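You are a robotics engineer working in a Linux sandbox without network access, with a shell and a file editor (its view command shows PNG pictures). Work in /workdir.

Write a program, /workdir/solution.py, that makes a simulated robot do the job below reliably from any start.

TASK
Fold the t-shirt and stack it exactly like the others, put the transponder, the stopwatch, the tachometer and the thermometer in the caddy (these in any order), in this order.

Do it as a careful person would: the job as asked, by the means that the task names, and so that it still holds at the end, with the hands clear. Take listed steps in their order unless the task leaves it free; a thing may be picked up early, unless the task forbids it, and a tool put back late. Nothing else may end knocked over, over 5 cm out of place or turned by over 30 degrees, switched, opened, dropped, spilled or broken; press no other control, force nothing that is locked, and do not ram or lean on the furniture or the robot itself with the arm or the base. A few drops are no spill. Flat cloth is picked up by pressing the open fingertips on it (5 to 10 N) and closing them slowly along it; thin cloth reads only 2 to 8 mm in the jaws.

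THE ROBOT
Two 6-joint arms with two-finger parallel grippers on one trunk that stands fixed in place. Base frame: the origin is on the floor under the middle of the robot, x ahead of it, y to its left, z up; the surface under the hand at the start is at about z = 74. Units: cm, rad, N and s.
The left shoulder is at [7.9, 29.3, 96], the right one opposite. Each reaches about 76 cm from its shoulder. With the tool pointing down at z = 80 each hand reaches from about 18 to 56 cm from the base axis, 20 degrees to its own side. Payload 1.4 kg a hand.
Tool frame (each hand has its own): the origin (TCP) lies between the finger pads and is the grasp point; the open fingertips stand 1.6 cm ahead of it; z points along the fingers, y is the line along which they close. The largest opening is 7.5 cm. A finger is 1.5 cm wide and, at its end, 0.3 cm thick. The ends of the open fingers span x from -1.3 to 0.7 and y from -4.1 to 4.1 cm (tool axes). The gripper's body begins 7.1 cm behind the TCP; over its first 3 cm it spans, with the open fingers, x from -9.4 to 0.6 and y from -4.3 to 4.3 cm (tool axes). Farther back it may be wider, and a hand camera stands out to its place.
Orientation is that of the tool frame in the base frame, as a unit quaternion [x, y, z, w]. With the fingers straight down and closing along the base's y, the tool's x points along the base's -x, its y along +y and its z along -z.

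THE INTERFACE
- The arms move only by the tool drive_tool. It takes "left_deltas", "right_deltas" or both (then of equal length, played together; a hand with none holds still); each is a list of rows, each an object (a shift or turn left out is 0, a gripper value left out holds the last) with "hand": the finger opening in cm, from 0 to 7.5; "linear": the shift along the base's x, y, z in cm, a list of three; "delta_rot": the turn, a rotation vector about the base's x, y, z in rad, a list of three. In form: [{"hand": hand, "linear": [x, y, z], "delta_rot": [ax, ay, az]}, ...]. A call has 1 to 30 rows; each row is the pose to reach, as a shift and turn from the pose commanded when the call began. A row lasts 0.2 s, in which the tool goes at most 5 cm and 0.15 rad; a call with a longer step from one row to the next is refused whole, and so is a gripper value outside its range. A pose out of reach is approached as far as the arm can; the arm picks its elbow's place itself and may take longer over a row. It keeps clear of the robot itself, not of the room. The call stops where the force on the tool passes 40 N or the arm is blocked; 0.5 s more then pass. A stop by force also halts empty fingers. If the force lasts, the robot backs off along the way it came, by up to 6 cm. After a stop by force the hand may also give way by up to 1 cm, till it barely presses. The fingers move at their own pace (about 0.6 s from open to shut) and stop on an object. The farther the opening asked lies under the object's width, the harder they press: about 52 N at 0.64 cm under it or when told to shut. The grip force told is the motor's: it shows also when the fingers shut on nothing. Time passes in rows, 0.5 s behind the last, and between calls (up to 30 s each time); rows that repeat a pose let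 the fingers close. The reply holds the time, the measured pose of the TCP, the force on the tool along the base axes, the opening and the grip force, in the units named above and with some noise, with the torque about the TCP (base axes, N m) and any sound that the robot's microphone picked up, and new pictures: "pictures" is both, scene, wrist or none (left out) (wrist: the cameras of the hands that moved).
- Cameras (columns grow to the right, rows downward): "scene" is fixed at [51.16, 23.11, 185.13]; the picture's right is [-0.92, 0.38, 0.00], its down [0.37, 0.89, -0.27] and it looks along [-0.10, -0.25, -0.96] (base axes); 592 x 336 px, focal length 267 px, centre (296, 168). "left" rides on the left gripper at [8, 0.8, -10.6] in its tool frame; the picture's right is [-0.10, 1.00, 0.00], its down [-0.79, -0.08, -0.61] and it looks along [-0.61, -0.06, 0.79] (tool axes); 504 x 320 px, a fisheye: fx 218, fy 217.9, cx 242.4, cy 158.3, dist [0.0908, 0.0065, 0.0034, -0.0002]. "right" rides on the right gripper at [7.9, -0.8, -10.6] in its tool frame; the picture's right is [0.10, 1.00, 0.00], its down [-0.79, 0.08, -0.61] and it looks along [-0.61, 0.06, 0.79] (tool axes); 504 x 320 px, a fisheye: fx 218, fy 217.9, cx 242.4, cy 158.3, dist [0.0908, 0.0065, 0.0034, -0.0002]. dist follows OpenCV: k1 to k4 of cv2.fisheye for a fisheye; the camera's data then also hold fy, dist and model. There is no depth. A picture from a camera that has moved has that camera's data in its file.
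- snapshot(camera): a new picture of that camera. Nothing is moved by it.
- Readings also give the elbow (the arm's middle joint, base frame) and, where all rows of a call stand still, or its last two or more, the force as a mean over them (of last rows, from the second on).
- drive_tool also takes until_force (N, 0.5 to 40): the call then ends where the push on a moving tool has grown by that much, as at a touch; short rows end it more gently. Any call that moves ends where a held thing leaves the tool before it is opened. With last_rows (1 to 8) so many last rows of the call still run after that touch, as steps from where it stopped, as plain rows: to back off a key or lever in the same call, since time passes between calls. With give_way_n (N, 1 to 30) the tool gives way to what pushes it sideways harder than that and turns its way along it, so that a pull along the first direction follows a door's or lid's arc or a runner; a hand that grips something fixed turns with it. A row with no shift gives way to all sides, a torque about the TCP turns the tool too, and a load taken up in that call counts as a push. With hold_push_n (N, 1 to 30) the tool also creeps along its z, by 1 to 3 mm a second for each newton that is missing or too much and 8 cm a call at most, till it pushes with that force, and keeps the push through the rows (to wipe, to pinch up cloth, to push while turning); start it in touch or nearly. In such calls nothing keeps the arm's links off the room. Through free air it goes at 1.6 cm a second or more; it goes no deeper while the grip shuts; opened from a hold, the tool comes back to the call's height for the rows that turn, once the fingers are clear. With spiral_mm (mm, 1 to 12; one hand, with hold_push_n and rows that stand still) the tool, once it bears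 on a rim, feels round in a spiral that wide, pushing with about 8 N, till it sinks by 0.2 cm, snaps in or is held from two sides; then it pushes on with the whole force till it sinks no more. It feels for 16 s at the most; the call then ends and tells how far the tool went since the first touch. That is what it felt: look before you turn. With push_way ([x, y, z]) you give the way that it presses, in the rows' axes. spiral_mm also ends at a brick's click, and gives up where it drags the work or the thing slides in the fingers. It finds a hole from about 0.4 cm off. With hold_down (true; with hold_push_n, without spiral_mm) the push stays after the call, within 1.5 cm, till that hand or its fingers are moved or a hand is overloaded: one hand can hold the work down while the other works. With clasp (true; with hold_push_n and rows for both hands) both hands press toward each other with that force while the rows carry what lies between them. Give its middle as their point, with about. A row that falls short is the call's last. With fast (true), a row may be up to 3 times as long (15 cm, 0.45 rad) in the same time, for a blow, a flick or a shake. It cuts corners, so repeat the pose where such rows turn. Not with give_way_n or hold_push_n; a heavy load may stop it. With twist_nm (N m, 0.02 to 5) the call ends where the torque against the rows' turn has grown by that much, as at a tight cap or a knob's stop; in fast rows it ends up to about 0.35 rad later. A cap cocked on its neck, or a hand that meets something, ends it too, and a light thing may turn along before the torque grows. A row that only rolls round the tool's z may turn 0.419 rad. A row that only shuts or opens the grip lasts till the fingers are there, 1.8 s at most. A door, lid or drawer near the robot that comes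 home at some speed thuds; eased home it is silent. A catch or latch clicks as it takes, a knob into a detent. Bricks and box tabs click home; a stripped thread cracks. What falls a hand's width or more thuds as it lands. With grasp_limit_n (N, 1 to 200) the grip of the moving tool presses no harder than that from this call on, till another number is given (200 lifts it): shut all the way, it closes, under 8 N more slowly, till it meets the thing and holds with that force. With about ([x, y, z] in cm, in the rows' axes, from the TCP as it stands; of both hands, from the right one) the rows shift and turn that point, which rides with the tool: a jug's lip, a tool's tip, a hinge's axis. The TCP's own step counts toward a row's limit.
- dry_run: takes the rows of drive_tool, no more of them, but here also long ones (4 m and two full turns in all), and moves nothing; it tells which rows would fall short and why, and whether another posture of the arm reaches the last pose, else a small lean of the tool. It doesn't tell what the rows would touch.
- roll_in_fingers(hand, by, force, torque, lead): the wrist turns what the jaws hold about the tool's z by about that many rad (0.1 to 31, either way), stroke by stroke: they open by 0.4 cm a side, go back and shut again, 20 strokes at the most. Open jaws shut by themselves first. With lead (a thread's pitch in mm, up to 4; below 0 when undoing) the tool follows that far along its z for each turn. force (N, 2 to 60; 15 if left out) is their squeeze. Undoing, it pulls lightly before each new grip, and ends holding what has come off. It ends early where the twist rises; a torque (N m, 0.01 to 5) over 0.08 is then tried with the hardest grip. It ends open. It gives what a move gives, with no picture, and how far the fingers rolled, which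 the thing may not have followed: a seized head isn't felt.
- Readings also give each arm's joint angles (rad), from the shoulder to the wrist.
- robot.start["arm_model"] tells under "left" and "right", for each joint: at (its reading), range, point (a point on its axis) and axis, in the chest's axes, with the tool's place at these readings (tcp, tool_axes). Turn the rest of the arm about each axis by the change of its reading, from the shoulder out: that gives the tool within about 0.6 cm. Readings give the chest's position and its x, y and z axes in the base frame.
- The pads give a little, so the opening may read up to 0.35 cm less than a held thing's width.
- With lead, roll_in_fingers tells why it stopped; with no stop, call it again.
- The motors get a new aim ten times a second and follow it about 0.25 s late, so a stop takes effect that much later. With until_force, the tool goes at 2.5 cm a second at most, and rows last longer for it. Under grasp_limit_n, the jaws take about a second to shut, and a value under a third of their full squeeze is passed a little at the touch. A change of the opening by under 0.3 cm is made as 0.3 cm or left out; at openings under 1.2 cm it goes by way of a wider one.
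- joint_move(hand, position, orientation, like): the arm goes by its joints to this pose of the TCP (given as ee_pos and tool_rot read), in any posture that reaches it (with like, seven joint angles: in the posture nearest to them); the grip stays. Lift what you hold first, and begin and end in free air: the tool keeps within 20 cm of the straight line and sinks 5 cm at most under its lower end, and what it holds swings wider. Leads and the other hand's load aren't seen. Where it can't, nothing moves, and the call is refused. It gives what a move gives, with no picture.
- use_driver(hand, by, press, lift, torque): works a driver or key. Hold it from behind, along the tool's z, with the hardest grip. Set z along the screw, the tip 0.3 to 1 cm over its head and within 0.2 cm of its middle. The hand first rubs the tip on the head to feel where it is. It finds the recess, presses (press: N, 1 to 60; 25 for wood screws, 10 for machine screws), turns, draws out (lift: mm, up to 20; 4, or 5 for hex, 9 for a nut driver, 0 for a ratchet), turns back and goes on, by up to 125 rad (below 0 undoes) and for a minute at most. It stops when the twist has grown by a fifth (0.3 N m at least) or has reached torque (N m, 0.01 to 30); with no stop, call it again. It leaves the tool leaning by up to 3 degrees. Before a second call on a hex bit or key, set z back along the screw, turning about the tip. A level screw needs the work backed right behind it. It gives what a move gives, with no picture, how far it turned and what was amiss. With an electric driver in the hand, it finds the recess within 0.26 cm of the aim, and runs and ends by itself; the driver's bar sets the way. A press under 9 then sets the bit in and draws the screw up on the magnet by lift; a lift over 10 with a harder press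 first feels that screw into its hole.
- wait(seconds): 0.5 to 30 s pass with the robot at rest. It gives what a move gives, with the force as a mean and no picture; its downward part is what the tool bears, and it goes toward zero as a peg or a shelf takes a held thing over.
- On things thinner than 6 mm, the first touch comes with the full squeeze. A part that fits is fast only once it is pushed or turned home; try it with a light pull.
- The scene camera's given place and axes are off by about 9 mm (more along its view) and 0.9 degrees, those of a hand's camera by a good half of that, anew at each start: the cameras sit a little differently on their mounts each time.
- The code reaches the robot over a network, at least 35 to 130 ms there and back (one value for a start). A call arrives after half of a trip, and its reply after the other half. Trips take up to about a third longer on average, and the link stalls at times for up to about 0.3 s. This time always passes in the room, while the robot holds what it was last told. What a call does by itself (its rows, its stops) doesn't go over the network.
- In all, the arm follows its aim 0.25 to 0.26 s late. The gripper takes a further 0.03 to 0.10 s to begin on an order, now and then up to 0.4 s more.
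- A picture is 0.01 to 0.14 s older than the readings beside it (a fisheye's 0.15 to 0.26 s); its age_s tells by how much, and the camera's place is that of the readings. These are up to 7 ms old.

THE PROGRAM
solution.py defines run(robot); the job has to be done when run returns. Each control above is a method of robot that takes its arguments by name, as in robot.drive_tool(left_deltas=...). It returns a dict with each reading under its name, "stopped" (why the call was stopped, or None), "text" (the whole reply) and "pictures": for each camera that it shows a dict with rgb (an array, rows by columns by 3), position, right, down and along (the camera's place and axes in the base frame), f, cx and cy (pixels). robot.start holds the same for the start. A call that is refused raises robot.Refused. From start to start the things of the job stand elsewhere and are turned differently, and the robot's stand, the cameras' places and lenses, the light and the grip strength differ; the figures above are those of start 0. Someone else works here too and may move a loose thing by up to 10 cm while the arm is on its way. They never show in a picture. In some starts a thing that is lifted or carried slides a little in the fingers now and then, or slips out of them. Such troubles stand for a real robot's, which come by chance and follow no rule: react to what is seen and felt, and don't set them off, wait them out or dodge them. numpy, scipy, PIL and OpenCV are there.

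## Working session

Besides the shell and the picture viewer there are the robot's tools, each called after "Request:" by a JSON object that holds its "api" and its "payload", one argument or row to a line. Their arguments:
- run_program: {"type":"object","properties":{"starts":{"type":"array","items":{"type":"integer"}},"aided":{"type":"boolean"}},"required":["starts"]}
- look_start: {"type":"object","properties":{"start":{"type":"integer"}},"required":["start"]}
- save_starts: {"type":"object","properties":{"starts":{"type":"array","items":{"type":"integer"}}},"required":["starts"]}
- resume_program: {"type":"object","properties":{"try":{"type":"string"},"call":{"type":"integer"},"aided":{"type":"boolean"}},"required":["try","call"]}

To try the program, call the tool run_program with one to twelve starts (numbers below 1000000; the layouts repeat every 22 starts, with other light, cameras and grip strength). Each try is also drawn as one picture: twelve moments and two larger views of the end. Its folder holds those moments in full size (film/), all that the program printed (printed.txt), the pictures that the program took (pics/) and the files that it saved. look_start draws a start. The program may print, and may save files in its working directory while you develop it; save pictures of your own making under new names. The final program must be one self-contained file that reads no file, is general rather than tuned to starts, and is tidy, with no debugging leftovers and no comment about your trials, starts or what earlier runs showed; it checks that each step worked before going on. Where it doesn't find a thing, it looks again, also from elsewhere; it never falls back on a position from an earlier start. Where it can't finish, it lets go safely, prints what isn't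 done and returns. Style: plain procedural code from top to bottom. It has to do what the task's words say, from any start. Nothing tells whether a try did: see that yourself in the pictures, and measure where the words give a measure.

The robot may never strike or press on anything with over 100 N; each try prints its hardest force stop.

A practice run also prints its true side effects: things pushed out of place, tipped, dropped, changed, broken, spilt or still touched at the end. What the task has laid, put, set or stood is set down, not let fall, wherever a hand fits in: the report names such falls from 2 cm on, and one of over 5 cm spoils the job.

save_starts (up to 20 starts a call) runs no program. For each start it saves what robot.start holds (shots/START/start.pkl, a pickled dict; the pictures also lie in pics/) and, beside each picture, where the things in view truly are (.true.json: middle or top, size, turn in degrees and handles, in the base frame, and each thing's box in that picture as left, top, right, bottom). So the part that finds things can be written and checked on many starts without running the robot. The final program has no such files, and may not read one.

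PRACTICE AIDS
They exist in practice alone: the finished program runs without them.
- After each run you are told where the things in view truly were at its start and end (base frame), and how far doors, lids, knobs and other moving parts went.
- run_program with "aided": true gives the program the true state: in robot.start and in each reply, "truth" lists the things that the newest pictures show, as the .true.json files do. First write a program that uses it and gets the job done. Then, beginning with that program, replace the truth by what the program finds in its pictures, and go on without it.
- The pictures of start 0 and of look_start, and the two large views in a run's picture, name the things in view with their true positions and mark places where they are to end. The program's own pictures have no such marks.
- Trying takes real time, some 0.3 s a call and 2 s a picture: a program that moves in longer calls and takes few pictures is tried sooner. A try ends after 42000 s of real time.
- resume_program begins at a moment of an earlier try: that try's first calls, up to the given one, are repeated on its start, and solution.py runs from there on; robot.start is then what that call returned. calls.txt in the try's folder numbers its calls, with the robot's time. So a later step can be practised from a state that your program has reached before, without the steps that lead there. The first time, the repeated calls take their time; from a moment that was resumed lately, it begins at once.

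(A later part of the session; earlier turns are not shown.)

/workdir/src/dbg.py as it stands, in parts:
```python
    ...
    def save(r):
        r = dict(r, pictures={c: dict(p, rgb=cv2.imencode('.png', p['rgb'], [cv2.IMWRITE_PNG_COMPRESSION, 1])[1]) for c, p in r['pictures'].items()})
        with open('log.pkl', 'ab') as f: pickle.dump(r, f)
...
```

```bash
cd /workdir; cat src/b_move.py src/c_cam.py
```

```text
# ---------------------------------------------------------------- moving

FINGERTIP = np.array([0.2, 0.0, 1.6])
FULL_REACH, ARM_CLEARANCE, ROOM_CLEARANCE = 77.0, 3.6, 1.5
JOINT_STIFFNESS = np.repeat([8000.0, 1000.0], 3)
EASY_ELBOW = 0.85
TOUCH_LEVEL = TABLE + 0.3


def measured(rig, side):
    reply = rig["reply"]
    return np.array(reply[side + "_ee_pos"], float), Rotation.from_quat(reply[side + "_tool_rot"]).as_matrix()


def tool_at(side, q):
    chain, axes = arm_chain(side, q)
    return chain[-1], axes


def true_tool(side, q, fix):
    """The tool's pose at these readings, with the calibrated errors of the joints and the arm's place allowed for."""
    position, axes = tool_at(side, q + fix[:6])
    return position + fix[12:], axes


def true_tip(rig, side):
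    return fingertip(true_tool(side, joints_for(side, *measured(rig, side))[0], rig["fixes"][side]))


def aimed(rig, side, pose, force=0.0):
    """What to command so that the soft arm truly takes this pose and bears down there with that force."""
    tip = fingertip(pose) - rig["fixes"][side][12:]
    q = joints_for(side, *tip_pose(tip, within_reach(side, *tip_pose(tip, pose[1]))[1]))[0]
    heights = np.array([fingertip(tool_at(side, q + step))[2] for step in 0.01 * np.eye(7, 6)])
    give = force * (heights[:6] - heights[6]) / 0.01 / JOINT_STIFFNESS
    return tool_at(side, np.clip(q - rig["fixes"][side][:6] - give, JOINT_LOW + 0.02, JOINT_HIGH - 0.02))


def opening(rig, side):
    return rig["reply"][side + "_finger_gap"]


def turn_between(a, b):
    return Rotation.from_matrix(b @ a.T).as_rotvec()


def angle_between(a, b):
    return np.linalg.norm(turn_between(a, b))


def leg(start, goals, step):
    """Poses that take the hands together along straight lines, at most step cm at a time."""
    ends = {s: (joints_for(s, *start[s])[0], joints_for(s, *goals[s])[0]) for s in goals}
    track = [goals]
    for _ in range(4):
        worst = max(max(np.linalg.norm(b[s][0] - a[s][0]) / step, angle_between(a[s][1], b[s][1]) / 0.145)
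                    for a, b in zip([start] + track, track) for s in goals)
        if worst <= 1 or len(track) > 40:
            break
        count = min(int(np.ceil(len(track) * worst)), 2 * len(track) + 30)
        track = [{s: within_reach(s, (1 - t) * start[s][0] + t * goals[s][0], tool_at(s, a + t * (b - a))[1], 0.02, 0.7)
                  for s, (a, b) in ends.items()} for t in np.arange(1, count) / count] + [goals]
    return track


def rows_to(rig, start, poses, caution, split=True):
    """The rows of one short step, with the hands leaned aside where they would meet the robot or a joint would end."""
    balls = {s: arm_balls(s, pose) for s, pose in {**rig["aim"], **poses}.items()}
    if arm_gaps(balls).min() < ARM_CLEARANCE + caution - 1 or any(
            joints_for(s, *poses[s])[1] < 0.01 + 0.03 * caution
            or angle_between(start[s][1], poses[s][1]) > 0.5
            or room_gaps([rig["boxes"]["plate"]], balls[s]).min() < 0.5 + caution
            or room_gaps([rig["boxes"]["bound"]], balls[s]).min() < -0.5 for s in poses):
        wishes = {s: (fingertip(poses[s]), poses[s][1]) for s in poses}
        poses = arranged(rig, wishes, start, even=3, caution=caution, leeway=0.3)[0]
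    moves = {s: (poses[s][0] - start[s][0], turn_between(start[s][1], poses[s][1])) for s in poses}
    pace = np.clip(min((box_gaps([rig["boxes"]["bound"]], balls[s]) - RADII).min() for s in poses) / 5, 0.3, 1)
    count = int(max(max(np.linalg.norm(shift) / 4.95, np.linalg.norm(spin) / 0.148)
                    for shift, spin in moves.values()) / pace) + 1
    rows = [start]
    for t in np.arange(1, count + 1) / count:
        row = {s: (start[s][0] + t * shift, turn(t * spin) @ start[s][1]) for s, (shift, spin) in moves.items()}
        rows += rows_to(rig, rows[-1], row, caution, False) if split and count > 1 else [row]
    return rows[1:]


def safe_rows(rig, steps, caution):
    """The rows, as poses and finger openings, that lead from the commanded poses through these steps."""
    rows, last = [(rig["aim"], {})], None
    for poses, hands in steps:
        start = rows[-1][0]
        rows += [(row, hands) for row in ([start] if poses is last else rows_to(rig, start, poses, caution))]
        last = poses
    return rows[1:]


def as_deltas(rig, rows):
    return {s + "_deltas": [dict({"hand": float(hands[s])} if s in hands else {},
                                 linear=(poses[s][0] - rig["aim"][s][0]).tolist(),
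                                 delta_rot=turn_between(rig["aim"][s][1], poses[s][1]).tolist())
                            for poses, hands in rows] for s in rows[0][0]}


def stage(poses=None, hands=None, step=4.8, hold=0):
    """One part of a motion: poses to go to, finger openings, cm a row, and rows of rest behind it."""
    return poses or {}, hands or {}, step, hold


def drive(rig, *stages, **options):
    """Plays the stages one after the other, going on where the arm merely lags. False if it met or lost something."""
    now = {s: rig["aim"][s] for s in SIDES if any(s in part[0] or s in part[1] for part in stages)}
    steps, caution = [], 0
    for poses, hands, step, hold in stages:
        for goals in leg(now, poses, step) if poses else []:
            now = {**now, **goals}
            steps.append((now, hands))
        steps += [(now, hands)] * (hold + (not poses))
    rows, hitches = safe_rows(rig, steps, caution), 0
    while rows:
        deltas = as_deltas(rig, rows[:30])
        try:
            if caution < 3 and "fall short" in rig["robot"].dry_run(**deltas)["text"]:
                caution += 1.5
                rows = safe_rows(rig, rows, caution)
                continue
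            rig["reply"] = reply = rig["robot"].drive_tool(**deltas, **options)
        except rig["robot"].Refused:
            return False
        if not reply["stopped"] and "out of reach" not in reply["text"]:
            rig["aim"].update(rows[:30][-1][0])
            rows = rows[30:]
            continue
        rig["aim"].update({s: measured(rig, s) for s in now})
        rig["aim unsure"], hitches = True, hitches + 1
        last = re.search(r"row (\d+)", reply["text"])
        if not last or hitches > 3 or re.search("on something|force on the tool|left the tool", reply["text"]):
            return False
        rows = safe_rows(rig, rows[int(last[1]) - bool(reply["stopped"]):], caution + 0.7 * hitches)
    return True


def shifted(rig, sides, shift):
    """The commanded poses of these hands, shifted."""
    return {s: within_reach(s, rig["aim"][s][0] + shift, rig["aim"][s][1]) for s in sides}



def tip_pose(point, axes):
    """The pose that puts the fingertips on this point."""
    return np.asarray(point, float) - axes @ FINGERTIP, axes


def fingertip(pose):
    return pose[0] + pose[1] @ FINGERTIP


def failed_before(rig, pose):
    """How much the grips that have failed at this place count against it, and twice as much against this very pose."""
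    return sum(0.7 + 0.7 * (angle_between(axes, pose[1]) < 0.3)
               for position, axes in rig["failed grips"] if np.linalg.norm(position - pose[0]) < 2.5)


def yaw_of(axes):
    return angle_of(axes[:, 1]) - np.pi / 2


def arranged(rig, wishes, seeds=None, even=0.0, square=1.0, caution=0.0, leeway=np.inf):
    """Poses with the fingertips on the wished points, turned as near to the wished axes as reach and room allow.

    even keeps both fingertips at one height, square keeps the way they close, and leeway limits the turn away from the
    seeds. Also gives what the compromise costs."""
    planning = leeway > 1
    if planning:
        seeds = {s: within_reach(s, *tip_pose(wishes[s][0], (seeds or wishes)[s][1])) for s in wishes}
    balls, margin = {s: arm_balls(s, rig["aim"][s]) for s in SIDES}, 0.12 + 0.02 * caution

    def poses_at(x):
        return {s: tip_pose(wishes[s][0], turn(spin) @ seeds[s][1]) for s, spin in zip(wishes, x.reshape(-1, 3))}

    def strain(x):
        parts = [0.15 * x]
        for s, pose in poses_at(x).items():
            balls[s], off = arm_balls(s, pose), pose[1] - wishes[s][1]
            q = joints_for(s, pose[0] - planning * rig["fixes"][s][12:], pose[1])[0]
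            parts += [square * off[:, 1], off[:, 2], 15 * (q - np.clip(q, JOINT_LOW + margin, JOINT_HIGH - margin)),
                      [even * off[2, 1], 2 * planning * max(EASY_ELBOW - q[2], 0)],
                      1.5 * np.maximum(ROOM_CLEARANCE + caution - room_gaps(rig["boxes"].values(), balls[s]), 0)]
        return np.concatenate(parts + [1.5 * np.maximum(ARM_CLEARANCE + caution - arm_gaps(balls), 0)])

    best = optimize.least_squares(strain, np.full(3 * len(wishes), 0.05), bounds=(-leeway, leeway), ftol=0.003,
                                  max_nfev=25)
    return poses_at(best.x), best.cost


def way_through(rig, path, steps):
    """Stages that take the fingertips through wished points and axes, at so many cm a row."""
    poses, stages = rig["aim"], []
    for wishes, step in zip(path, np.broadcast_to(steps, len(path))):
        beyond = {s: max(np.linalg.norm(wishes[s][0] - ARM_BASE[s]) - FULL_REACH, 0) for s in wishes}
        poses = arranged(rig, {s: (point - beyond[s] * unit(point - ARM_BASE[s]), axes)
                               for s, (point, axes) in wishes.items()}, poses)[0]
        stages.append(stage({s: aimed(rig, s, pose) for s, pose in poses.items()}, step=step))
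    return stages


def glide(rig, path, steps=4.0):
    return drive(rig, *way_through(rig, path, steps))


def free_way(rig, goals, hands=None, hold=0):
    """Stages that take empty hands to these poses: together if they keep clear so, else one after the other."""
    def clearance(order):
        now, gaps = dict(rig["aim"]), [ARM_CLEARANCE - 0.7]
        for part in order:
            for row in leg(now, part, 4.8):
                now = {**now, **row}
                gaps.append(arm_gaps({s: arm_balls(s, now[s]) for s in SIDES}).min())
        return min(gaps)

    order = [goals]
    if len(goals) > 1 and clearance(order) < ARM_CLEARANCE - 0.7:
        order = max([order] + [[{s: goals[s]}, {OTHER[s]: goals[OTHER[s]]}] for s in SIDES], key=clearance)
    return [stage(part, hands) for part in order[:-1]] + [stage(order[-1], hands, hold=hold)]



def part_hands(rig):
    """Moves the hands straight up and apart, one after the other."""
    balls = {s: arm_balls(s, measured(rig, s)) for s in SIDES}
    left, right = divmod(arm_gaps(balls).argmin(), len(BALLS))
    for s in SIDES:
        way = SIGN[s] * unit(balls["left"][left] - balls["right"][right]) + UP
        rows = [{"linear": (k * way).tolist()} for k in (1, 2, 3, 4)]
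        rig["reply"] = rig["robot"].drive_tool(**{s + "_deltas": rows})
        rig["aim"][s], rig["aim unsure"] = measured(rig, s), True


def withdraw(rig, goals, hands=None):
    """Takes the empty hands up and to poses in free air; after a stop, their readings there tell what is commanded."""
    for _ in range(3):
        low = [s for s in goals if measured(rig, s)[0][2] < TABLE + 9]
        if low:
            drive(rig, stage(shifted(rig, low, 9 * UP), step=2.5))
        if drive(rig, *free_way(rig, goals, hands)):
            if rig.pop("aim unsure", False):
                rig["aim"] = {s: measured(rig, s) for s in SIDES}
            return
        part_hands(rig)


# ---------------------------------------------------------------- cameras


def camera_axes(picture):
    return np.column_stack([picture["right"], picture["down"], picture["along"]])


def fisheye_radius(picture, angle):
    k, s = picture["dist"], angle * angle
    return angle * (1 + s * (k[0] + s * (k[1] + s * (k[2] + s * k[3]))))


def project(picture, points):
    """Pixels (column, row) of points of the base frame."""
    p = (np.asarray(points, float) - picture["position"]) @ camera_axes(picture)
    if "dist" in picture:
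        r = np.maximum(np.hypot(p[..., 0], p[..., 1]), 1e-9)
        scale = fisheye_radius(picture, np.arctan2(r, p[..., 2])) / r
    else:
        scale = 1 / np.maximum(p[..., 2], 1e-6)
    focal = np.array([picture["f"], picture.get("fy", picture["f"])])
    return p[..., :2] * scale[..., None] * focal + [picture["cx"], picture["cy"]]


def rays(picture, pixels):
    """Unit directions in the base frame of pixels (column, row)."""
    focal = np.array([picture["f"], picture.get("fy", picture["f"])])
    p = (np.asarray(pixels, float) - [picture["cx"], picture["cy"]]) / focal
    r = np.maximum(np.linalg.norm(p, axis=-1, keepdims=True), 1e-9)
    if "dist" in picture:
        angles = np.linspace(0, 1.7, 400)
        angle = np.interp(r, fisheye_radius(picture, angles), angles)
    else:
        angle = np.arctan(r)
    return np.concatenate([p / r * np.sin(angle), np.cos(angle)], -1) @ camera_axes(picture).T


def on_level(picture, pixels, z):
    """Where the rays of these pixels meet the level z."""
    d = rays(picture, pixels)
    return picture["position"] + d * ((z - picture["position"][2]) / np.minimum(d[..., 2:], -1e-3))


def sample(image, pixels):
    pixels = np.asarray(pixels, np.float32)
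    return cv2.remap(image, pixels[..., 0], pixels[..., 1], cv2.INTER_LINEAR)


def moved_camera(picture, fix):
    """The picture with its camera shifted by fix[:3] and turned by fix[3:]."""
    axes = turn(fix[3:]) @ camera_axes(picture)
    return dict(picture, position=picture["position"] + fix[:3],
                right=axes[:, 0], down=axes[:, 1], along=axes[:, 2])


# ---------------------------------------------------------------- colours

# name: hue, hue tolerance (OpenCV units), least saturation
COLOURS = {"transponder": (177, 6, 110), "stopwatch": (25, 6, 110), "tachometer": (111, 9, 120),
           "thermometer": (74, 20, 60), "cloth": (10.5, 6.5, 125), "basket": (103, 10, 60)}
INSTRUMENTS = ("transponder", "stopwatch", "tachometer", "thermometer")


def balanced(picture):
    """The picture's colours scaled so that its large grey surfaces are a neutral 160."""
    rgb = picture["rgb"].astype(np.float32)
    some = rgb[::4, ::4].reshape(-1, 3)
    grey = some[some.min(1) > 0.6 * some.max(1)]
    grey = grey[grey.sum(1) >= np.median(grey.sum(1))]
    return rgb * np.float32(160 / np.maximum(np.median(grey, 0), 1))


def colour_mask(rgb, name):
    hue, tolerance, saturation = COLOURS[name]
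    hsv = cv2.cvtColor(rgb, cv2.COLOR_RGB2HSV)
    return ((np.abs((hsv[..., 0] / 2 - hue + 90) % 180 - 90) <= tolerance)
            & (hsv[..., 1] * 255 > saturation) & (hsv[..., 1] * hsv[..., 2] > 20))


def disc(radius):
    size = 2 * int(round(radius)) + 1
    return cv2.getStructuringElement(cv2.MORPH_ELLIPSE, (size, size))


def morph(mask, operation, radius):
    return cv2.morphologyEx(mask.astype(np.uint8), operation, disc(radius)) > 0


def patches(mask, least=1):
    """The connected parts of a mask, largest first."""
    count, labels, stats, _ = cv2.connectedComponentsWithStats(mask.astype(np.uint8))
    order = sorted(range(1, count), key=lambda i: -stats[i, cv2.CC_STAT_AREA])
    return [labels == i for i in order[:12] if stats[i, cv2.CC_STAT_AREA] >= least]


def pixels_of(mask):
    return np.argwhere(mask)[:, ::-1].astype(np.float32)


def hull_centre(points):
    moments = cv2.moments(cv2.convexHull(np.asarray(points, np.float32)))
    if moments["m00"] < 1e-6:
        return np.mean(points, 0)
    return np.array([moments["m10"], moments["m01"]]) / moments["m00"]
```

```bash
cd /workdir; cat src/i_fold.py; cat src/dbg.py; cat build.py
```

```text
# ---------------------------------------------------------------- folding and stacking the shirt

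STACKINGS, LAYS = 8, 80
BANDS = np.arange(5, 42, 6)
CREASE = 23.5
PILE_EDGES = np.array([12.2, 10.75])
# The way of the fingertips' middle over the pile, and where the top shirt's print is to lie then.
ONTO_PILE = [(12, -0.8, 28), (13, -0.8, 24), (7.6, -0.7, 20.5), (-2.1, -0.4, 10), (-7.2, -0.2, 5.5), (-9.1, -0.1, 2.8)]
PRINT_ON_PILE, PRINT_LEVEL, PRINT_SKEW = np.array([0.0, -2.8, 0.0]), PILE_TOP + 2.8, 0.058


def leniency(rig):
    """The factor on all tolerances, which grows as the lays are used up."""
    return 1.1 + ((LAYS - rig["lays left"]) / 55) ** 3


def print_frame(points):
    """The middle of the shirt's print and its slant, from its points in a frame that is about upright."""
    m = cv2.moments(cv2.convexHull(np.asarray(points, np.float32)))
    return np.append(hull_centre(points), np.arctan2(2 * m["mu11"], m["mu20"] - m["mu02"]) / 2 - PRINT_SKEW)


def edges_of(mask, frame):
    """Where the cloth ends to the near and the far side of the frame's middle line, from the hem to the shoulders."""
    u, v = seen_from(frame, outline_of(mask)).T
    return np.array([[side * np.max(side * u[np.abs(v - band) < 2], initial=0) for band in BANDS] for side in (-1, 1)])


def read_strip(rig, mask, white):
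    """The frame of the shirt with its sides folded under, its print's slant, and whether it is fit to be stacked."""
    local, misfit = fit_stretch(mask, NECK, 8, rig["place"])
    slope, foot = np.polyfit(BANDS, edges_of(mask, rig["place"]).mean(0), 1)
    frame = np.append(placed(rig["place"], [foot, 0]), rig["place"][2] - np.arctan(slope))
    off = seen_from(frame, placed(local, NECK)) - NECK
    frame[:2] = placed(frame, [0, off[1]])
    if area_of(white) < 46:
        return frame, 0.0, False
    (u, v), halves = seen_from(frame, outline_of(mask)).T, np.abs(edges_of(mask, frame))
    astray, _, slant = print_frame(seen_from(frame, PLAN[patches(white)[0]]))
    return frame, slant, (abs(off[0]) < 1.7 and np.abs(u).max() < 12.5 and halves.min() > 7
                          and v.min() < 2 and np.percentile(v, 8) < 3 and 8.7 < halves[:, 3:].mean() < 11.3
                          and max(misfit / 0.24, abs(astray) / 1.25, abs(slant - 0.06) / 0.115) < leniency(rig))


def next_lay(rig, mask, white, done, angle):
    """The lay that brings the shirt on best, or None if it has to be opened from one corner."""
    frame, score = match_shirt(mask, angle)
    area, lay, in_vain = area_of(mask), None, done[::-1].index("open")
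    most = 9 if in_vain < 6 else 7.8 - 0.7 * in_vain
    if (area > 1280 or area > 950 and (score > 0.58 or angle is not None)
            or area > 650 and fit_stretch(mask, NECK, 12)[1] < NECK_SEEN):
        lay = choose_lay(rig, lays_by_shape(rig, mask, white, frame, score, done), most)
    if not lay and area > 650 and done[-1] != "guess" and in_vain < 6:
        lay = choose_lay(rig, lays_by_corners(rig, mask), most)
    return lay


def fold_sides(rig):
    """Spreads the shirt, and lays it face up with its sides folded under. Gives that strip's mask, frame, slant."""
    done, angle = ["open"], None
    while rig["lays left"]:
        rig["lays left"] -= 1
        mask, white = look_at_shirt(rig, 1.2 if done[-1] == "fold" else 0.5)
        if done[-1] == "fold":
            strip, slant, neat = read_strip(rig, mask, white)
            if neat:
                return mask, strip, slant
        lay = None if done[-1] == "fold" else next_lay(rig, mask, white, done, angle)
        if lay and pinch(rig, lay["spots"], lay["plan"], SHEET):
            name, angle = (lay["name"], lay["angle"]) if lay_anew(rig, lay) else ("open", None)
            done.append(name)
        elif not lay and (holder := pick_up_corner(rig, mask, done[1:][-5:].count("open") % 3)):
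            open_up(rig, holder)
            done, angle = done + ["open"], None
    raise GivenUp("the shirt could not be spread and folded")


def pinch_middle(rig, mask, frame, slant):
    """Pinches up a ridge across the strip at both its edges; the right hand goes first and leans aside for the left."""
    spots = {s: (at_height(placed(frame, [u, CREASE + slant * u]), TOUCH_LEVEL), frame[2] + np.pi / 2)
             for s, u in zip(SIDES, edges_of(mask, frame)[:, 3] + [LAYERS["bite"], -LAYERS["bite"]])}
    poses = {s: arranged(rig, {s: (spots[s][0], tool_axes(frame[2], 0.45 * (s == "left")))}, even=7, square=2)[0][s]
             for s in SIDES}
    aside = arranged(dict(rig, aim=poses), {"right": (spots["right"][0] + 2 * UP, poses["right"][1])}, caution=0.5)[0]
    plan = {s: poses[s][1] for s in SIDES}
    return (pinch(rig, {"right": spots["right"]}, plan, LAYERS)
            and drive(rig, stage({"right": aimed(rig, "right", aside["right"])}))
            and pinch(rig, {"left": spots["left"]}, plan, LAYERS))


def stack_strip(rig, mask, frame, slant):
    """Lifts the strip at its middle, so that it hangs in two, and trails it onto the pile. True if it did."""
    def both(middle, z, share):
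        return {s: (at_height(placed([*middle, frame[2] + share * twist], [-SIGN[s] * span / 2, 0]), z),
                    tool_axes(frame[2] + share * twist, 0.1 + 0.25 * SIGN[s])) for s in SIDES}

    pile = np.array(rig["boxes"]["pile"])
    twist = wrapped(pile[2] - np.pi / 2 - frame[2])
    if pinch_middle(rig, mask, frame, slant):
        tips = np.array([true_tip(rig, s)[:2] for s in SIDES])
        span, above, beside = np.linalg.norm(tips[0] - tips[1]) + 1.0, tips.mean(0), placed(pile, [10, 14])
        carry = [both(above, TABLE + 10, 0.05), both(above, TABLE + 27, 0.15), both(above, PILE_TOP + 28, 0.35),
                 both((above + beside) / 2, PILE_TOP + 30, 0.65), both(beside, PILE_TOP + 30, 0.95)]
        lay = [both(np.maximum(placed(pile, place), [NEAREST_X, -np.inf]), PILE_TOP + height, 1)
               for *place, height in ONTO_PILE]
        if (drive(rig, *way_through(rig, carry + lay[:1], (2.5, 3.5, 3, 3.5, 3.5, 2.5)), stage(hold=8))
                and glide(rig, lay[1:], (1.5, 2, 2.5, 2, 1.2))):
            let_go(rig, {s: 4.5 * SIGN[s] * level(pile[2] + np.pi / 2) for s in SIDES}, 2.4)
            return True
    put_down(rig)
    return False


def look_along_edge(rig, side):
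    """A picture from above the pile's left (1) or right (-1) edge."""
    pile = np.array(rig["boxes"]["pile"])
    above = within_reach("right", at_height(placed(pile, [-2.5, 0.8 + side * PILE_EDGES[1]]), PILE_TOP + 16),
                         tool_axes(pile[2], -0.25))
    withdraw(rig, {"left": parked(rig, "left"), "right": aimed(rig, "right", above)}, {"right": 7.5})
    return take_picture(rig, "right")


def bulge(rig, picture, way):
    """How far the cloth juts out that way beyond the pile's edge, and how far ahead of the pile's middle it does."""
    pile = np.array(rig["boxes"]["pile"])
    cloth = colour_mask(plan_view(picture, PILE_TOP + 1), "cloth") & covered(placed(pile, CORNERS * (PILE_EDGES + 7)))
    for patch in patches(morph(cloth, cv2.MORPH_OPEN, 2))[:1]:
        outline = seen_from(pile, outline_of(patch))
        beyond = outline @ way - PILE_EDGES @ np.abs(way)
        return beyond.max(), np.median(outline[beyond > beyond.max() - 0.6, 0])
    return np.inf, 0


def brush_in(rig, side, jut, ahead, depth):
    """Strokes a bulge at the pile's side up and so far in over its edge, with both open fingers."""
    pile = np.array(rig["boxes"]["pile"])
    way = [(jut + 2.2, 9), (jut + 2.2, -1), (1.6, -0.3), (-0.6, 1), (-depth, 1.3), (2, 1.3), (3.5, 9)]
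    points = [at_height(placed(pile, [np.clip(ahead, -5, 6), side * (PILE_EDGES[1] + out)]), PILE_TOP + up)
              for out, up in way]
    stages = way_through(rig, [{"right": held(point, pile[2] + side * np.pi / 2)} for point in points],
                         (4.8, 2.5, 1.2, 1, 1, 1.5, 4))
    drive(rig, stage(hands={"right": 5.5 if depth < 1 else 3.5}), *stages[:5])
    drive(rig, *stages[5:])


def square_up(rig):
    """Strokes in what bulges out at the pile's sides. Gives how far the cloth then juts out left, right and behind."""
    for depth in (0.8, 1.7, 2.6, None):
        pictures = {side: look_along_edge(rig, side) for side in (1, -1)}
        bulges = {side: bulge(rig, picture, [0, side]) for side, picture in pictures.items()}
        sides = [side for side in bulges if 1.3 < bulges[side][0] < 4.5]
        if not (depth and sides):
            break
        for side in sides:
            brush_in(rig, side, *bulges[side], depth)
    return bulges[1][0], bulges[-1][0], np.mean([bulge(rig, picture, [-1, 0])[0] for picture in pictures.values()])


def crease_depth(rig, picture):
    """How much darker than the rest the shadows are that lie between the top shirt's print and its collar."""
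    rgb, chest = plan_view(picture, PRINT_LEVEL), placed(np.array(rig["boxes"]["pile"]), CORNERS * [5, 6.5] + [4, 0])
    red = cv2.blur(rgb[..., 0], (3, 3))[covered(chest) & morph(colour_mask(rgb, "cloth"), cv2.MORPH_ERODE, 2)]
    return 1 - np.percentile(red, 5) / np.percentile(red, 70) if len(red) else 1.0


def print_offset(rig, picture):
    """How far the top shirt's print is shifted and turned; where the picture hides it, it is sought from elsewhere."""
    pile = np.array(rig["boxes"]["pile"])
    views = [("scene", parked(rig, "right")), ("right", pose_at("right", at_height(pile, TABLE + 29), 0))]
    while (outline := find_mark(picture, "print", pile)) is None:
        if not views:
            return np.full(3, np.inf)
        camera, pose = views.pop(0)
        withdraw(rig, {"right": pose})
        picture = take_picture(rig, camera)
    pixels = project(picture, np.insert(outline, 2, TABLE + MARK_HEIGHT["print"], axis=1))
    return print_frame(seen_from(pile[:3] - np.pi / 2 * UP, on_level(picture, pixels, PRINT_LEVEL))) - PRINT_ON_PILE


def lies_neatly(rig):
    """Squares up the top shirt. True if it is then smooth, clear of the robot, and lies like the others."""
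    left, right, near = square_up(rig)
    overview(rig)
    picture = take_picture(rig, "scene")
    on_plate = ROBOT_PLATE[0] + ROBOT_PLATE[3] - (rig["boxes"]["pile"][0] - PILE_EDGES[0] - near)
    flaws = [left / 1.5, right / 1.5, (left + right) / 2.6, near / 1.4, bulge(rig, picture, [1, 0])[0] / 1.8,
             on_plate / 1.25, crease_depth(rig, picture) / 0.26]
    flaws.extend(np.abs(print_offset(rig, picture)) / [2.0, 2.1, 0.125])
    return np.linalg.norm(np.maximum(flaws, 0), 4) < leniency(rig)


def take_off_pile(rig):
    """The right hand lifts the shirt off the pile again, and it is opened on the table. True if it got hold of it."""
    pile = np.array(rig["boxes"]["pile"])
    for place in ([6, -4], [0, 0], [0, 6], [-3, -6], [7, 5]):
        spots = {"right": (at_height(placed(pile, place), PILE_TOP + 0.6), pile[2] + np.pi / 2)}
        if pinch(rig, spots, plan_pinch(rig, spots, SHEET)[0], SHEET):
            drive(rig, stage({"right": pose_at("right", at_height(placed(pile, [6, 3]), PILE_TOP + 44))}, step=4))
            open_up(rig, "right")
            return True
    return False


def fold_shirt(rig):
    """Folds and stacks the shirt, and begins anew where that has not come out neatly."""
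    rig["place"] = best_place(rig)
    for attempt in range(STACKINGS):
        if stack_strip(rig, *fold_sides(rig)):
            if lies_neatly(rig):
                return
            if attempt == STACKINGS - 1 or not take_off_pile(rig):
                break
    raise GivenUp("the shirt is not neatly folded on the pile")



import builtins, pickle, time, types, traceback
np.set_printoptions(precision=1, suppress=True, linewidth=170, legacy='1.25')
DBG = dict(t0=time.time(), n=0, truth=None)
def note(*a):
    with open('log.txt', 'a') as f: builtins.print(*a, file=f)
def spy(robot):
    DBG['start'] = robot.start; DBG['t0'] = time.time()
    def wrap(name):
        def call(**k):
            try: r = getattr(robot, name)(**k)
            except robot.Refused: note('REFUSED !!', traceback.format_exc()[-300:]); raise
            DBG['calls'] = DBG.get('calls', 0) + 1
            if name == 'dry_run':
                if 'every row' not in r['text']: note('DRY', r['text'][:150])
                return r
            DBG['n'] += 1
            who = '/'.join(f.name for f in traceback.extract_stack()[:-1] if f.filename == spy.__code__.co_filename and f.name not in ('run', 'traced', 'drive', 'main', 'fold_shirt', 'raw_picture', 'take_picture', '<dictcomp>', '<listcomp>'))
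            extra = [l[:170] for l in r['text'].split('\n') if not l.startswith(('left_', 'right_', 'chest', 't:', 'stops so')) and 'joints allow' not in l]
            line = f"#{DBG['n']} t={r.get('t')} real={time.time()-DBG['t0']:.0f} {who}"
            for s in SIDES:
                if s + '_deltas' in k:
                    line += f" {s[0].upper()}{np.array(r[s+'_ee_pos'])} F{np.array(r[s+'_ft_force']).round().astype(int)} g{r[s+'_finger_gap']}/{r[s+'_finger_force']:.0f}"
            note(line, ' !! ' + str(extra) if extra and name != 'snapshot' else '')
            for x in r.get('truth') or []:
                if 'own_corners' in x and x['name'].startswith('orange') and r['pictures']: DBG['truth'] = x
            save(dict(r, who=who, n=DBG['n'], args=k, call=DBG['calls'], **({'rig': {a: b for a, b in DBG['rig'].items() if a not in ('robot', 'reply')}} if name == 'snapshot' and 'middle' in DBG.get('rig', {}) else {}))); DBG['last'] = r
            if name == 'snapshot' and k['camera'] == 'scene' and time.time() - DBG['t0'] > REAL_LIMIT and not DBG.get('folded') and 'fold_sides/look_at_shirt' in who: raise GivenUp('time')
            return r
        return call
    def save(r):
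        r = dict(r, pictures={c: dict(p, rgb=cv2.imencode('.png', p['rgb'], [cv2.IMWRITE_PNG_COMPRESSION, 1])[1]) for c, p in r['pictures'].items()})
        with open('log.pkl', 'ab') as f: pickle.dump(r, f)
    save(dict(robot.start, who='start', n=0, args={}))
    return types.SimpleNamespace(start=robot.start, Refused=robot.Refused, **{n: wrap(n) for n in ('drive_tool', 'snapshot', 'wait', 'dry_run', 'joint_move')})
def brief():
    t = DBG['truth']
    return t and ' '.join(f"{n}{np.array(p)}" for n, p in zip('ABCDN', t['own_corners'] + [t['neck']])) + f" top {t['top_z']} open {t['lies_open']}"
def trace(name, after=None, before=None):
    plain = globals()[name]
    def traced(*a, **k):
        if before: before(*a, **k)
        r = plain(*a, **k)
        if after:
            try: after(r, *a, **k)
            except Exception: note('TRACE !!', traceback.format_exc()[-200:])
        return r
    globals()[name] = traced
def strip_note(r, rig, mask, white):
    frame = r[0]; local, misfit = fit_stretch(mask, NECK, 8, rig['place']); u, v = seen_from(frame, outline_of(mask)).T; h = np.abs(edges_of(mask, frame))
    note('STRIP', r[2], 'print', print_frame(seen_from(frame, PLAN[patches(white)[0]])) * [1, 1, 57.3] if white.any() else None, h[0], h[1], 'neck', round(misfit, 2), seen_from(frame, placed(local, NECK)) - NECK, 'v', np.percentile(v, [0, 8, 100]), 'umax', round(np.abs(u).max(), 1), 'white', area_of(white))
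def lay_note(lay, *a):
    DBG['folded'] = bool(lay) and lay['name'] == 'fold'
    if lay: note('RELAY', lay['name'], lay['ends'], round(lay['travel'], 1), lay['over'], 'cost', round(lay['cost'], 2))
def boxes(rig, names): return [f"{n[:3]}{np.array(rig['boxes'][n][:3])}" for n in names]
def install():
    trace('survey', lambda r, rig: note('BOX', *boxes(rig, rig['boxes']), 'middle', round(rig['middle'], 1)), lambda rig: DBG.update(rig=rig))
    trace('look_at_shirt', lambda r, *a: note('LOOK', 'area', area_of(r[0]), 'white', area_of(r[1]), brief()))
    trace('match_shirt', lambda r, *a: note('MATCH', r[0].round(2).tolist(), 'agree', round(float(r[1]), 2)))
    trace('read_strip', strip_note); trace('next_lay', lay_note); trace('lays_by_shape', lambda r, *a: note('LAYS', *[f"{l['name']}{'*' * int(l['over'])}:{l['cost']:.1f}" for l in r]))
    trace('pinch', lambda r, *a: r or note('NO PINCH'), lambda rig, spots, plan, kind: note('PINCH', {s: (spots[s][0][:2], round(spots[s][1], 2), plan[s][:, 2].round(2).tolist(), round(yaw_of(plan[s]), 2)) for s in spots}))
    trace('lay_anew', lambda r, *a: r or note('NO LAY !!')); trace('stack_strip', lambda r, *a: note('STACKED', r))
    trace('trailing_end', lambda r, *a: note('TRAIL', None if r is None else (area_of(r), PLAN[r].mean(0)))); trace('take_far_end', lambda r, *a: note('LENGTH', r))
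    trace('bulge', lambda r, rig, p, way: note('BULGE', way, np.array(r))); trace('square_up', lambda r, *a: note('JUTS', np.array(r)))
    trace('crease_depth', lambda r, *a: note('CREASE', round(float(r), 2))); trace('print_offset', lambda r, *a: note('PRINT', r * [1, 1, 57.3]))
    trace('lies_neatly', lambda r, *a: note('END', r, brief()))
    trace('look_at_instruments', lambda r, rig: note('ITEMS', *boxes(rig, sorted(r) + ['caddy'])))
    trace('look_closely', lambda r, rig, n: note('CLOSE', r, *boxes(rig, [n])))
    trace('plan_grip', lambda r, rig, n: note('GRIP', n, r and (r[0], r[1][:, 2].round(2).tolist(), round(wrapped(yaw_of(r[1]) - rig['boxes'][n][2]), 2), r[2], round(r[3], 1))))
    trace('take_instrument', lambda r, rig, n: note('TAKEN', n, r is not None))
    trace('set_down', lambda r, rig, axes, point, yaw: note('SET', r, point, true_tip(rig, 'left')))
plain_run = run
def run(robot):
    install(); robot = spy(robot)
    return plain_run(robot) if MODE == 'full' else experiment(robot)
import glob,re,sys,ast
parts=[open(f).read().strip('\n') for f in sorted(glob.glob('/workdir/src/[a-k]_*.py'))+['/workdir/src/z_run.py']]
text=re.sub(r'\n{4,}','\n\n\n','\n\n\n'.join(parts))+'\n'
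if sys.argv[1:]!=['final']: text+=open('/workdir/src/var.py').read()+open('/workdir/src/dbg.py').read()
ast.parse(text); open('/workdir/solution.py','w').write(text)
```

```bash
cd /workdir; ls runs/030_start108 runs/030_start108/pics; cat runs/030_start108/printed.txt; cat fin7.py; cat src/d_cal.py
```

```text
runs/030_start108:
calls.txt
film
film.png
log.pkl
log.txt
pics
printed.txt
solution.py

runs/030_start108/pics:
000_left.json
000_left.png
000_right.json
000_right.png
000_scene.json
000_scene.png
003_scene.json
003_scene.png
007_left.json
007_left.png
009_right.json
009_right.png
016_left.json
016_left.png
018_right.json
018_right.png
023_left.json
023_left.png
025_right.json
025_right.png
031_left.json
031_left.png
033_right.json
033_right.png
Nothing is done: the pile or the caddy was not found
# replays the calibration of final-build runs from their pictures, and gives the exact flaws of each stacking
import sys,pickle
from fin import *
st=pickle.load(open('/workdir/shots/0/start.pkl','rb')); M={}
for s in SIDES:
    p=st['pictures'][s]; P,A=measured({'reply':st},s); M[s]=((np.array(p['position'])-P)@A,A.T@camera_axes(p))
def pic(f):
    p=load(f); s=os.path.basename(f).split('_')[1][:-4]
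    if s=='scene': return p
    A=Rotation.from_matrix(camera_axes(p)@M[s][1].T).as_matrix(); tool=(p['position']-A@M[s][0],A)
    return dict(p,side=s,tool=tool,joints=joints_for(s,*tool)[0])
for s in sys.argv[1:]:
    F=sorted(glob.glob(f'/workdir/runs/028_start{s}/pics/*.png'),key=num); k=''.join(os.path.basename(f).split('_')[1][0] for f in F)
    Q=[pic(f) for f in F[3:12]]
    class R: start={'pictures':{'scene':pic([f for f in F[:3] if 'scene' in f][0])}}
    rig={'robot':R,'boxes':{'plate':ROBOT_PLATE,'bound':(0,300,0,1,1,0)},'fixes':{'scene':np.zeros(6),'left':np.zeros(15),'right':np.zeros(15)}}
    ns.update(overview=lambda r:0,drive=lambda *a:0,free_way=lambda *a:[],raw_picture=lambda r,c:Q.pop(0),withdraw=lambda *a:0)
    ns['survey'](rig); pickle.dump({a:b for a,b in rig.items() if a!='robot'},open(f'/workdir/v/rig_028_{s}.pkl','wb'))
    for m in re.finditer('rrs',k[12:]):
        i=12+m.start(); L,Rr,S=[corrected(pic(f),rig['fixes'][c]) for f,c in zip(F[i:i+3],('right','right','scene'))]; Q[:]=[pic(f) for f in F[i+3:i+5]]
        l,r=bulge(rig,L,[0,1])[0],bulge(rig,Rr,[0,-1])[0]; near=np.mean([bulge(rig,p,[-1,0])[0] for p in(L,Rr)]); far=bulge(rig,S,[1,0])[0]
        op=17.5-(rig['boxes']['pile'][0]-12.2-near); cr=crease_depth(rig,S); po=ns['print_offset'](rig,S)
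        fl=np.maximum([l/1.5,r/1.5,(l+r)/2.6,near/1.4,far/1.8,op/1.25,cr/.26,*np.abs(po)/[2,2.1,.125]],0)
        print(s,num(F[i]),'juts l r near far',np.round([l,r,near,far],1),'flaws',fl.round(2).tolist(),'max %.2f n4 %.2f'%(fl.max(),np.linalg.norm(fl,4)),flush=True)
# ---------------------------------------------------------------- finding things and calibrating the cameras

MARK_HEIGHT = {"transponder": 0.9, "stopwatch": 0.9, "tachometer": 1.0, "thermometer": 0.9, "print": 4.0}
MARK_AREA = {"transponder": (5, 30), "stopwatch": (9, 45), "tachometer": (9, 50), "thermometer": (7, 45),
             "print": (35, 110)}
SHUT_TIP = np.array([0.6, 0.0, 1.6])


def on_table(point):
    return 14 < point[0] < 86 and -58 < point[1] < 70


def find_mark(picture, name, near=None, reach=14.0):
    """The outline, in the base frame, of an instrument or of the pile's print if it shows whole, else None."""
    rgb = balanced(picture)
    if name == "print":
        cloth = colour_mask(rgb, "cloth")
        mask = ndimage.binary_fill_holes(cloth) & ~cloth & (rgb.min(2) > 70)
    else:
        mask = morph(colour_mask(rgb, name), cv2.MORPH_CLOSE, max(150 / (picture["position"][2] - TABLE), 2))
    hidden = np.zeros(mask.shape, bool)
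    if "dist" in picture:
        dark = patches(morph(cv2.blur(rgb, (3, 3)).max(2) < 62, cv2.MORPH_OPEN, 2), 500)
        hidden = morph(sum((patch for patch in dark if patch[-40:].any()), hidden), cv2.MORPH_DILATE, 4)
        hidden[:118] = False
    hidden[:2] = hidden[-2:] = hidden[:, :2] = hidden[:, -2:] = True
    background = np.any([np.ptp(rgb, axis=2) < 10 + 0.2 * rgb.max(2)]
                        + [colour_mask(rgb, other) for other in INSTRUMENTS if other != name], axis=0)
    for patch in patches(mask, 15):
        outline = on_level(picture, pixels_of(patch), TABLE + MARK_HEIGHT[name])[:, :2].astype(np.float32)
        centre, area = hull_centre(outline), cv2.contourArea(cv2.convexHull(outline))
        around = morph(patch, cv2.MORPH_DILATE, 5) & ~morph(patch, cv2.MORPH_DILATE, 3)
        alone = name == "print" or background[around].mean() > 0.7
        if (MARK_AREA[name][0] < area < MARK_AREA[name][1] and on_table(centre) and alone and not hidden[patch].any()
                and (near is None or np.linalg.norm(centre - near[:2]) < reach)):
            return cv2.convexHull(outline)[:, 0]
    return None


def mark_place(name, outline):
    return np.append(hull_centre(outline), TABLE + MARK_HEIGHT[name])


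def shut_tip_pixel(picture):
    """Where the shut fingers end in their own camera's picture."""
    window = cv2.GaussianBlur(balanced(picture).max(2), (0, 0), 1)[105:185, 215:270]
    fingers = patches(window < 0.5 * np.median(window[-8:, 15:40]) + 55)
    pixels = pixels_of(fingers[0]) if fingers else np.array([[27.0, 27.0]])
    return pixels[pixels[:, 1] < pixels[:, 1].min() + 2].mean(0) + [215, 105]


def corrected(picture, fix):
    """The picture with its camera where the calibration puts it."""
    if "side" not in picture:
        return moved_camera(picture, fix)
    (read, read_axes), (position, axes) = picture["tool"], true_tool(picture["side"], picture["joints"], fix)
    camera = axes @ turn(fix[9:12]) @ read_axes.T @ camera_axes(picture)
    return dict(picture, position=position + axes @ ((picture["position"] - read) @ read_axes + fix[6:9]),
                right=camera[:, 0], down=camera[:, 1], along=camera[:, 2])


def calibrate(pictures, marks):
    """Errors of the scene camera's place and of each arm's joints and camera that make all pictures agree."""
    names, sightings = list(marks), []
    for picture in pictures:
        seen = {name: find_mark(picture, name, marks[name]) for name in names}
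        seen = {names.index(name): mark_place(name, outline) for name, outline in seen.items() if outline is not None}
        if seen:
            sightings.append((picture, list(seen), project(picture, list(seen.values()))))
    own = {s: [picture for picture in pictures if picture.get("side") == s] for s in SIDES}
    tips = {s: np.median([shut_tip_pixel(picture) for picture in own[s]], 0) for s in SIDES}
    places = np.array([marks[name] for name in names])

    def split(x):
        return {"scene": x[:6], "left": x[6:21], "right": x[21:36]}

    def misfit(x, tolerance):
        fixes, points = split(x), places + np.pad(x[36:].reshape(-1, 2), ((0, 0), (0, 1)))
        parts = [x[:3] / 0.7, x[3:6] / 0.01]
        for picture, which, pixels in sightings:
            error = project(corrected(picture, fixes[picture.get("side", "scene")]), points[which]) - pixels
            parts.append(tolerance * np.arcsinh(error.ravel() / (1.5 if "side" in picture else 0.5) / tolerance))
        for s in SIDES:
            position, axes = true_tool(s, own[s][0]["joints"], fixes[s])
            parts += [(project(corrected(own[s][0], fixes[s]), position + axes @ SHUT_TIP) - tips[s]) / 1.5,
                      fixes[s] / np.repeat([0.03, 0.05, 0.3, 0.006, 2], 3)]
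            parts += [(true_tool(s, picture["joints"], fixes[s])[0] - picture["tool"][0]) / 0.4 for picture in own[s]]
        return np.concatenate(parts)

    x = np.zeros(36 + 2 * len(names))
    for tolerance in (5, 1):
        x = optimize.least_squares(misfit, x, args=(tolerance,), x_scale="jac", max_nfev=20).x
    return split(x)


def settle(rig, side):
    """Waits till the soft arm has stopped swinging."""
    for _ in range(6):
        position, axes = measured(rig, side)
        rig["reply"] = rig["robot"].wait(seconds=0.5)
        now = measured(rig, side)
        if np.linalg.norm(now[0] - position) < 0.1 and angle_between(axes, now[1]) < 0.006:
            return


def raw_picture(rig, camera):
    if camera == "scene":
        return rig["robot"].snapshot(camera=camera)["pictures"][camera]
    settle(rig, camera)
    picture, tool = rig["robot"].snapshot(camera=camera)["pictures"][camera], measured(rig, camera)
    return dict(picture, side=camera, tool=tool, joints=joints_for(camera, *tool)[0])


def take_picture(rig, camera):
    return corrected(raw_picture(rig, camera), rig["fixes"][camera])
```

```bash
cd /workdir; cat fin.py | head -40; cat mont.py; python - <<'E'
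from PIL import Image
import glob
F=['000_scene','003_scene','009_right','018_right','025_right','033_right']
W=Image.new('RGB',(592*3,336*2))
for i,f in enumerate(F): W.paste(Image.open(f'runs/030_start108/pics/{f}.png'),(592*(i%3),336*(i//3)))
W.save('v/m108.png')
E
```

```text
# close views of the final pile of final-build runs: fin.py run starts...
import sys,glob,json,os,re,numpy as np,cv2
from PIL import Image
ns={}; exec(open('/workdir/old/028/solution_final.py').read(),ns); globals().update({k:v for k,v in ns.items() if not k.startswith('__')})
def num(f): return int(os.path.basename(f).split('_')[0])
def load(f):
    d=json.load(open(f[:-4]+'.json')); p={k:(np.array(v,float) if isinstance(v,list) else v) for k,v in d.items()}
    p['rgb']=np.array(Image.open(f).convert('RGB')); return p
def ortho(p,fr,z,S=9,H=18):
    g=np.stack(np.meshgrid(np.arange(H,-H,-1/S),np.arange(H,-H,-1/S),indexing='ij'),-1)
    P=placed(fr,g.reshape(-1,2)).reshape(g.shape); px=project(p,np.dstack([P,np.full(P.shape[:2],z)])).astype(np.float32)
    im=np.clip(cv2.remap(balanced(p),px[...,0],px[...,1],cv2.INTER_CUBIC),0,255).astype(np.uint8)
    for e,c in((0,(0,255,0)),(1.5,(0,160,255))):
        a=[int((H-10.75-e)*S),int((H-12.2-e)*S)]; b=[int((H+10.75+e)*S),int((H+12.2+e)*S)]
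        cv2.rectangle(im,a,b,c,1)
    return im
if __name__=='__main__':
    run=sys.argv[1]; rows=[]
    for s in sys.argv[2:]:
        F=sorted(glob.glob(f'/workdir/runs/{run}_start{s}/pics/*.png'),key=num)
        sc=[f for f in F if f.endswith('_scene.png')]; R=[f for f in F if f.endswith('_right.png')]
        p0=load(sc[1]); o=find_mark(p0,'print'); o=find_mark(load(sc[0]),'print') if o is None else o; near=mark_place('print',o)+[5.3,0,0] if o is not None else np.array([30,-42.,78]); box=find_pile(p0,near) or find_pile(load(sc[0]),near) or print(s,'pile hidden') or (30.0,-43.2,0.02); fr=np.array(box[:3])
        ims=[ortho(p0,fr,78.1),ortho(load(sc[-1]),fr,80.0)]+[cv2.resize(load(f)['rgb'][:,40:464],(430,324)) for f in R[-2:]]
        row=np.hstack(ims); cv2.putText(row,s,(5,22),0,0.8,(255,255,255),2); rows.append(row)
    Image.fromarray(np.vstack(rows)).save('/workdir/v/fin_%s_%s.png'%(run,sys.argv[2]))
import pickle,cv2,numpy as np,sys
def load(s): return pickle.load(open(f'shots/{s}/start.pkl','rb'))
for name,rng in (('a',range(0,12)),('b',range(12,24))):
    ims=[]
    for s in rng:
        im=load(s)['pictures']['scene']['rgb'][:,:,::-1].copy()
        cv2.putText(im,str(s),(5,25),0,0.8,(0,255,255),2)
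        ims.append(im)
    cv2.imwrite(f'v/m_{name}.png',np.vstack([np.hstack(ims[i:i+3]) for i in range(0,12,3)]))
```

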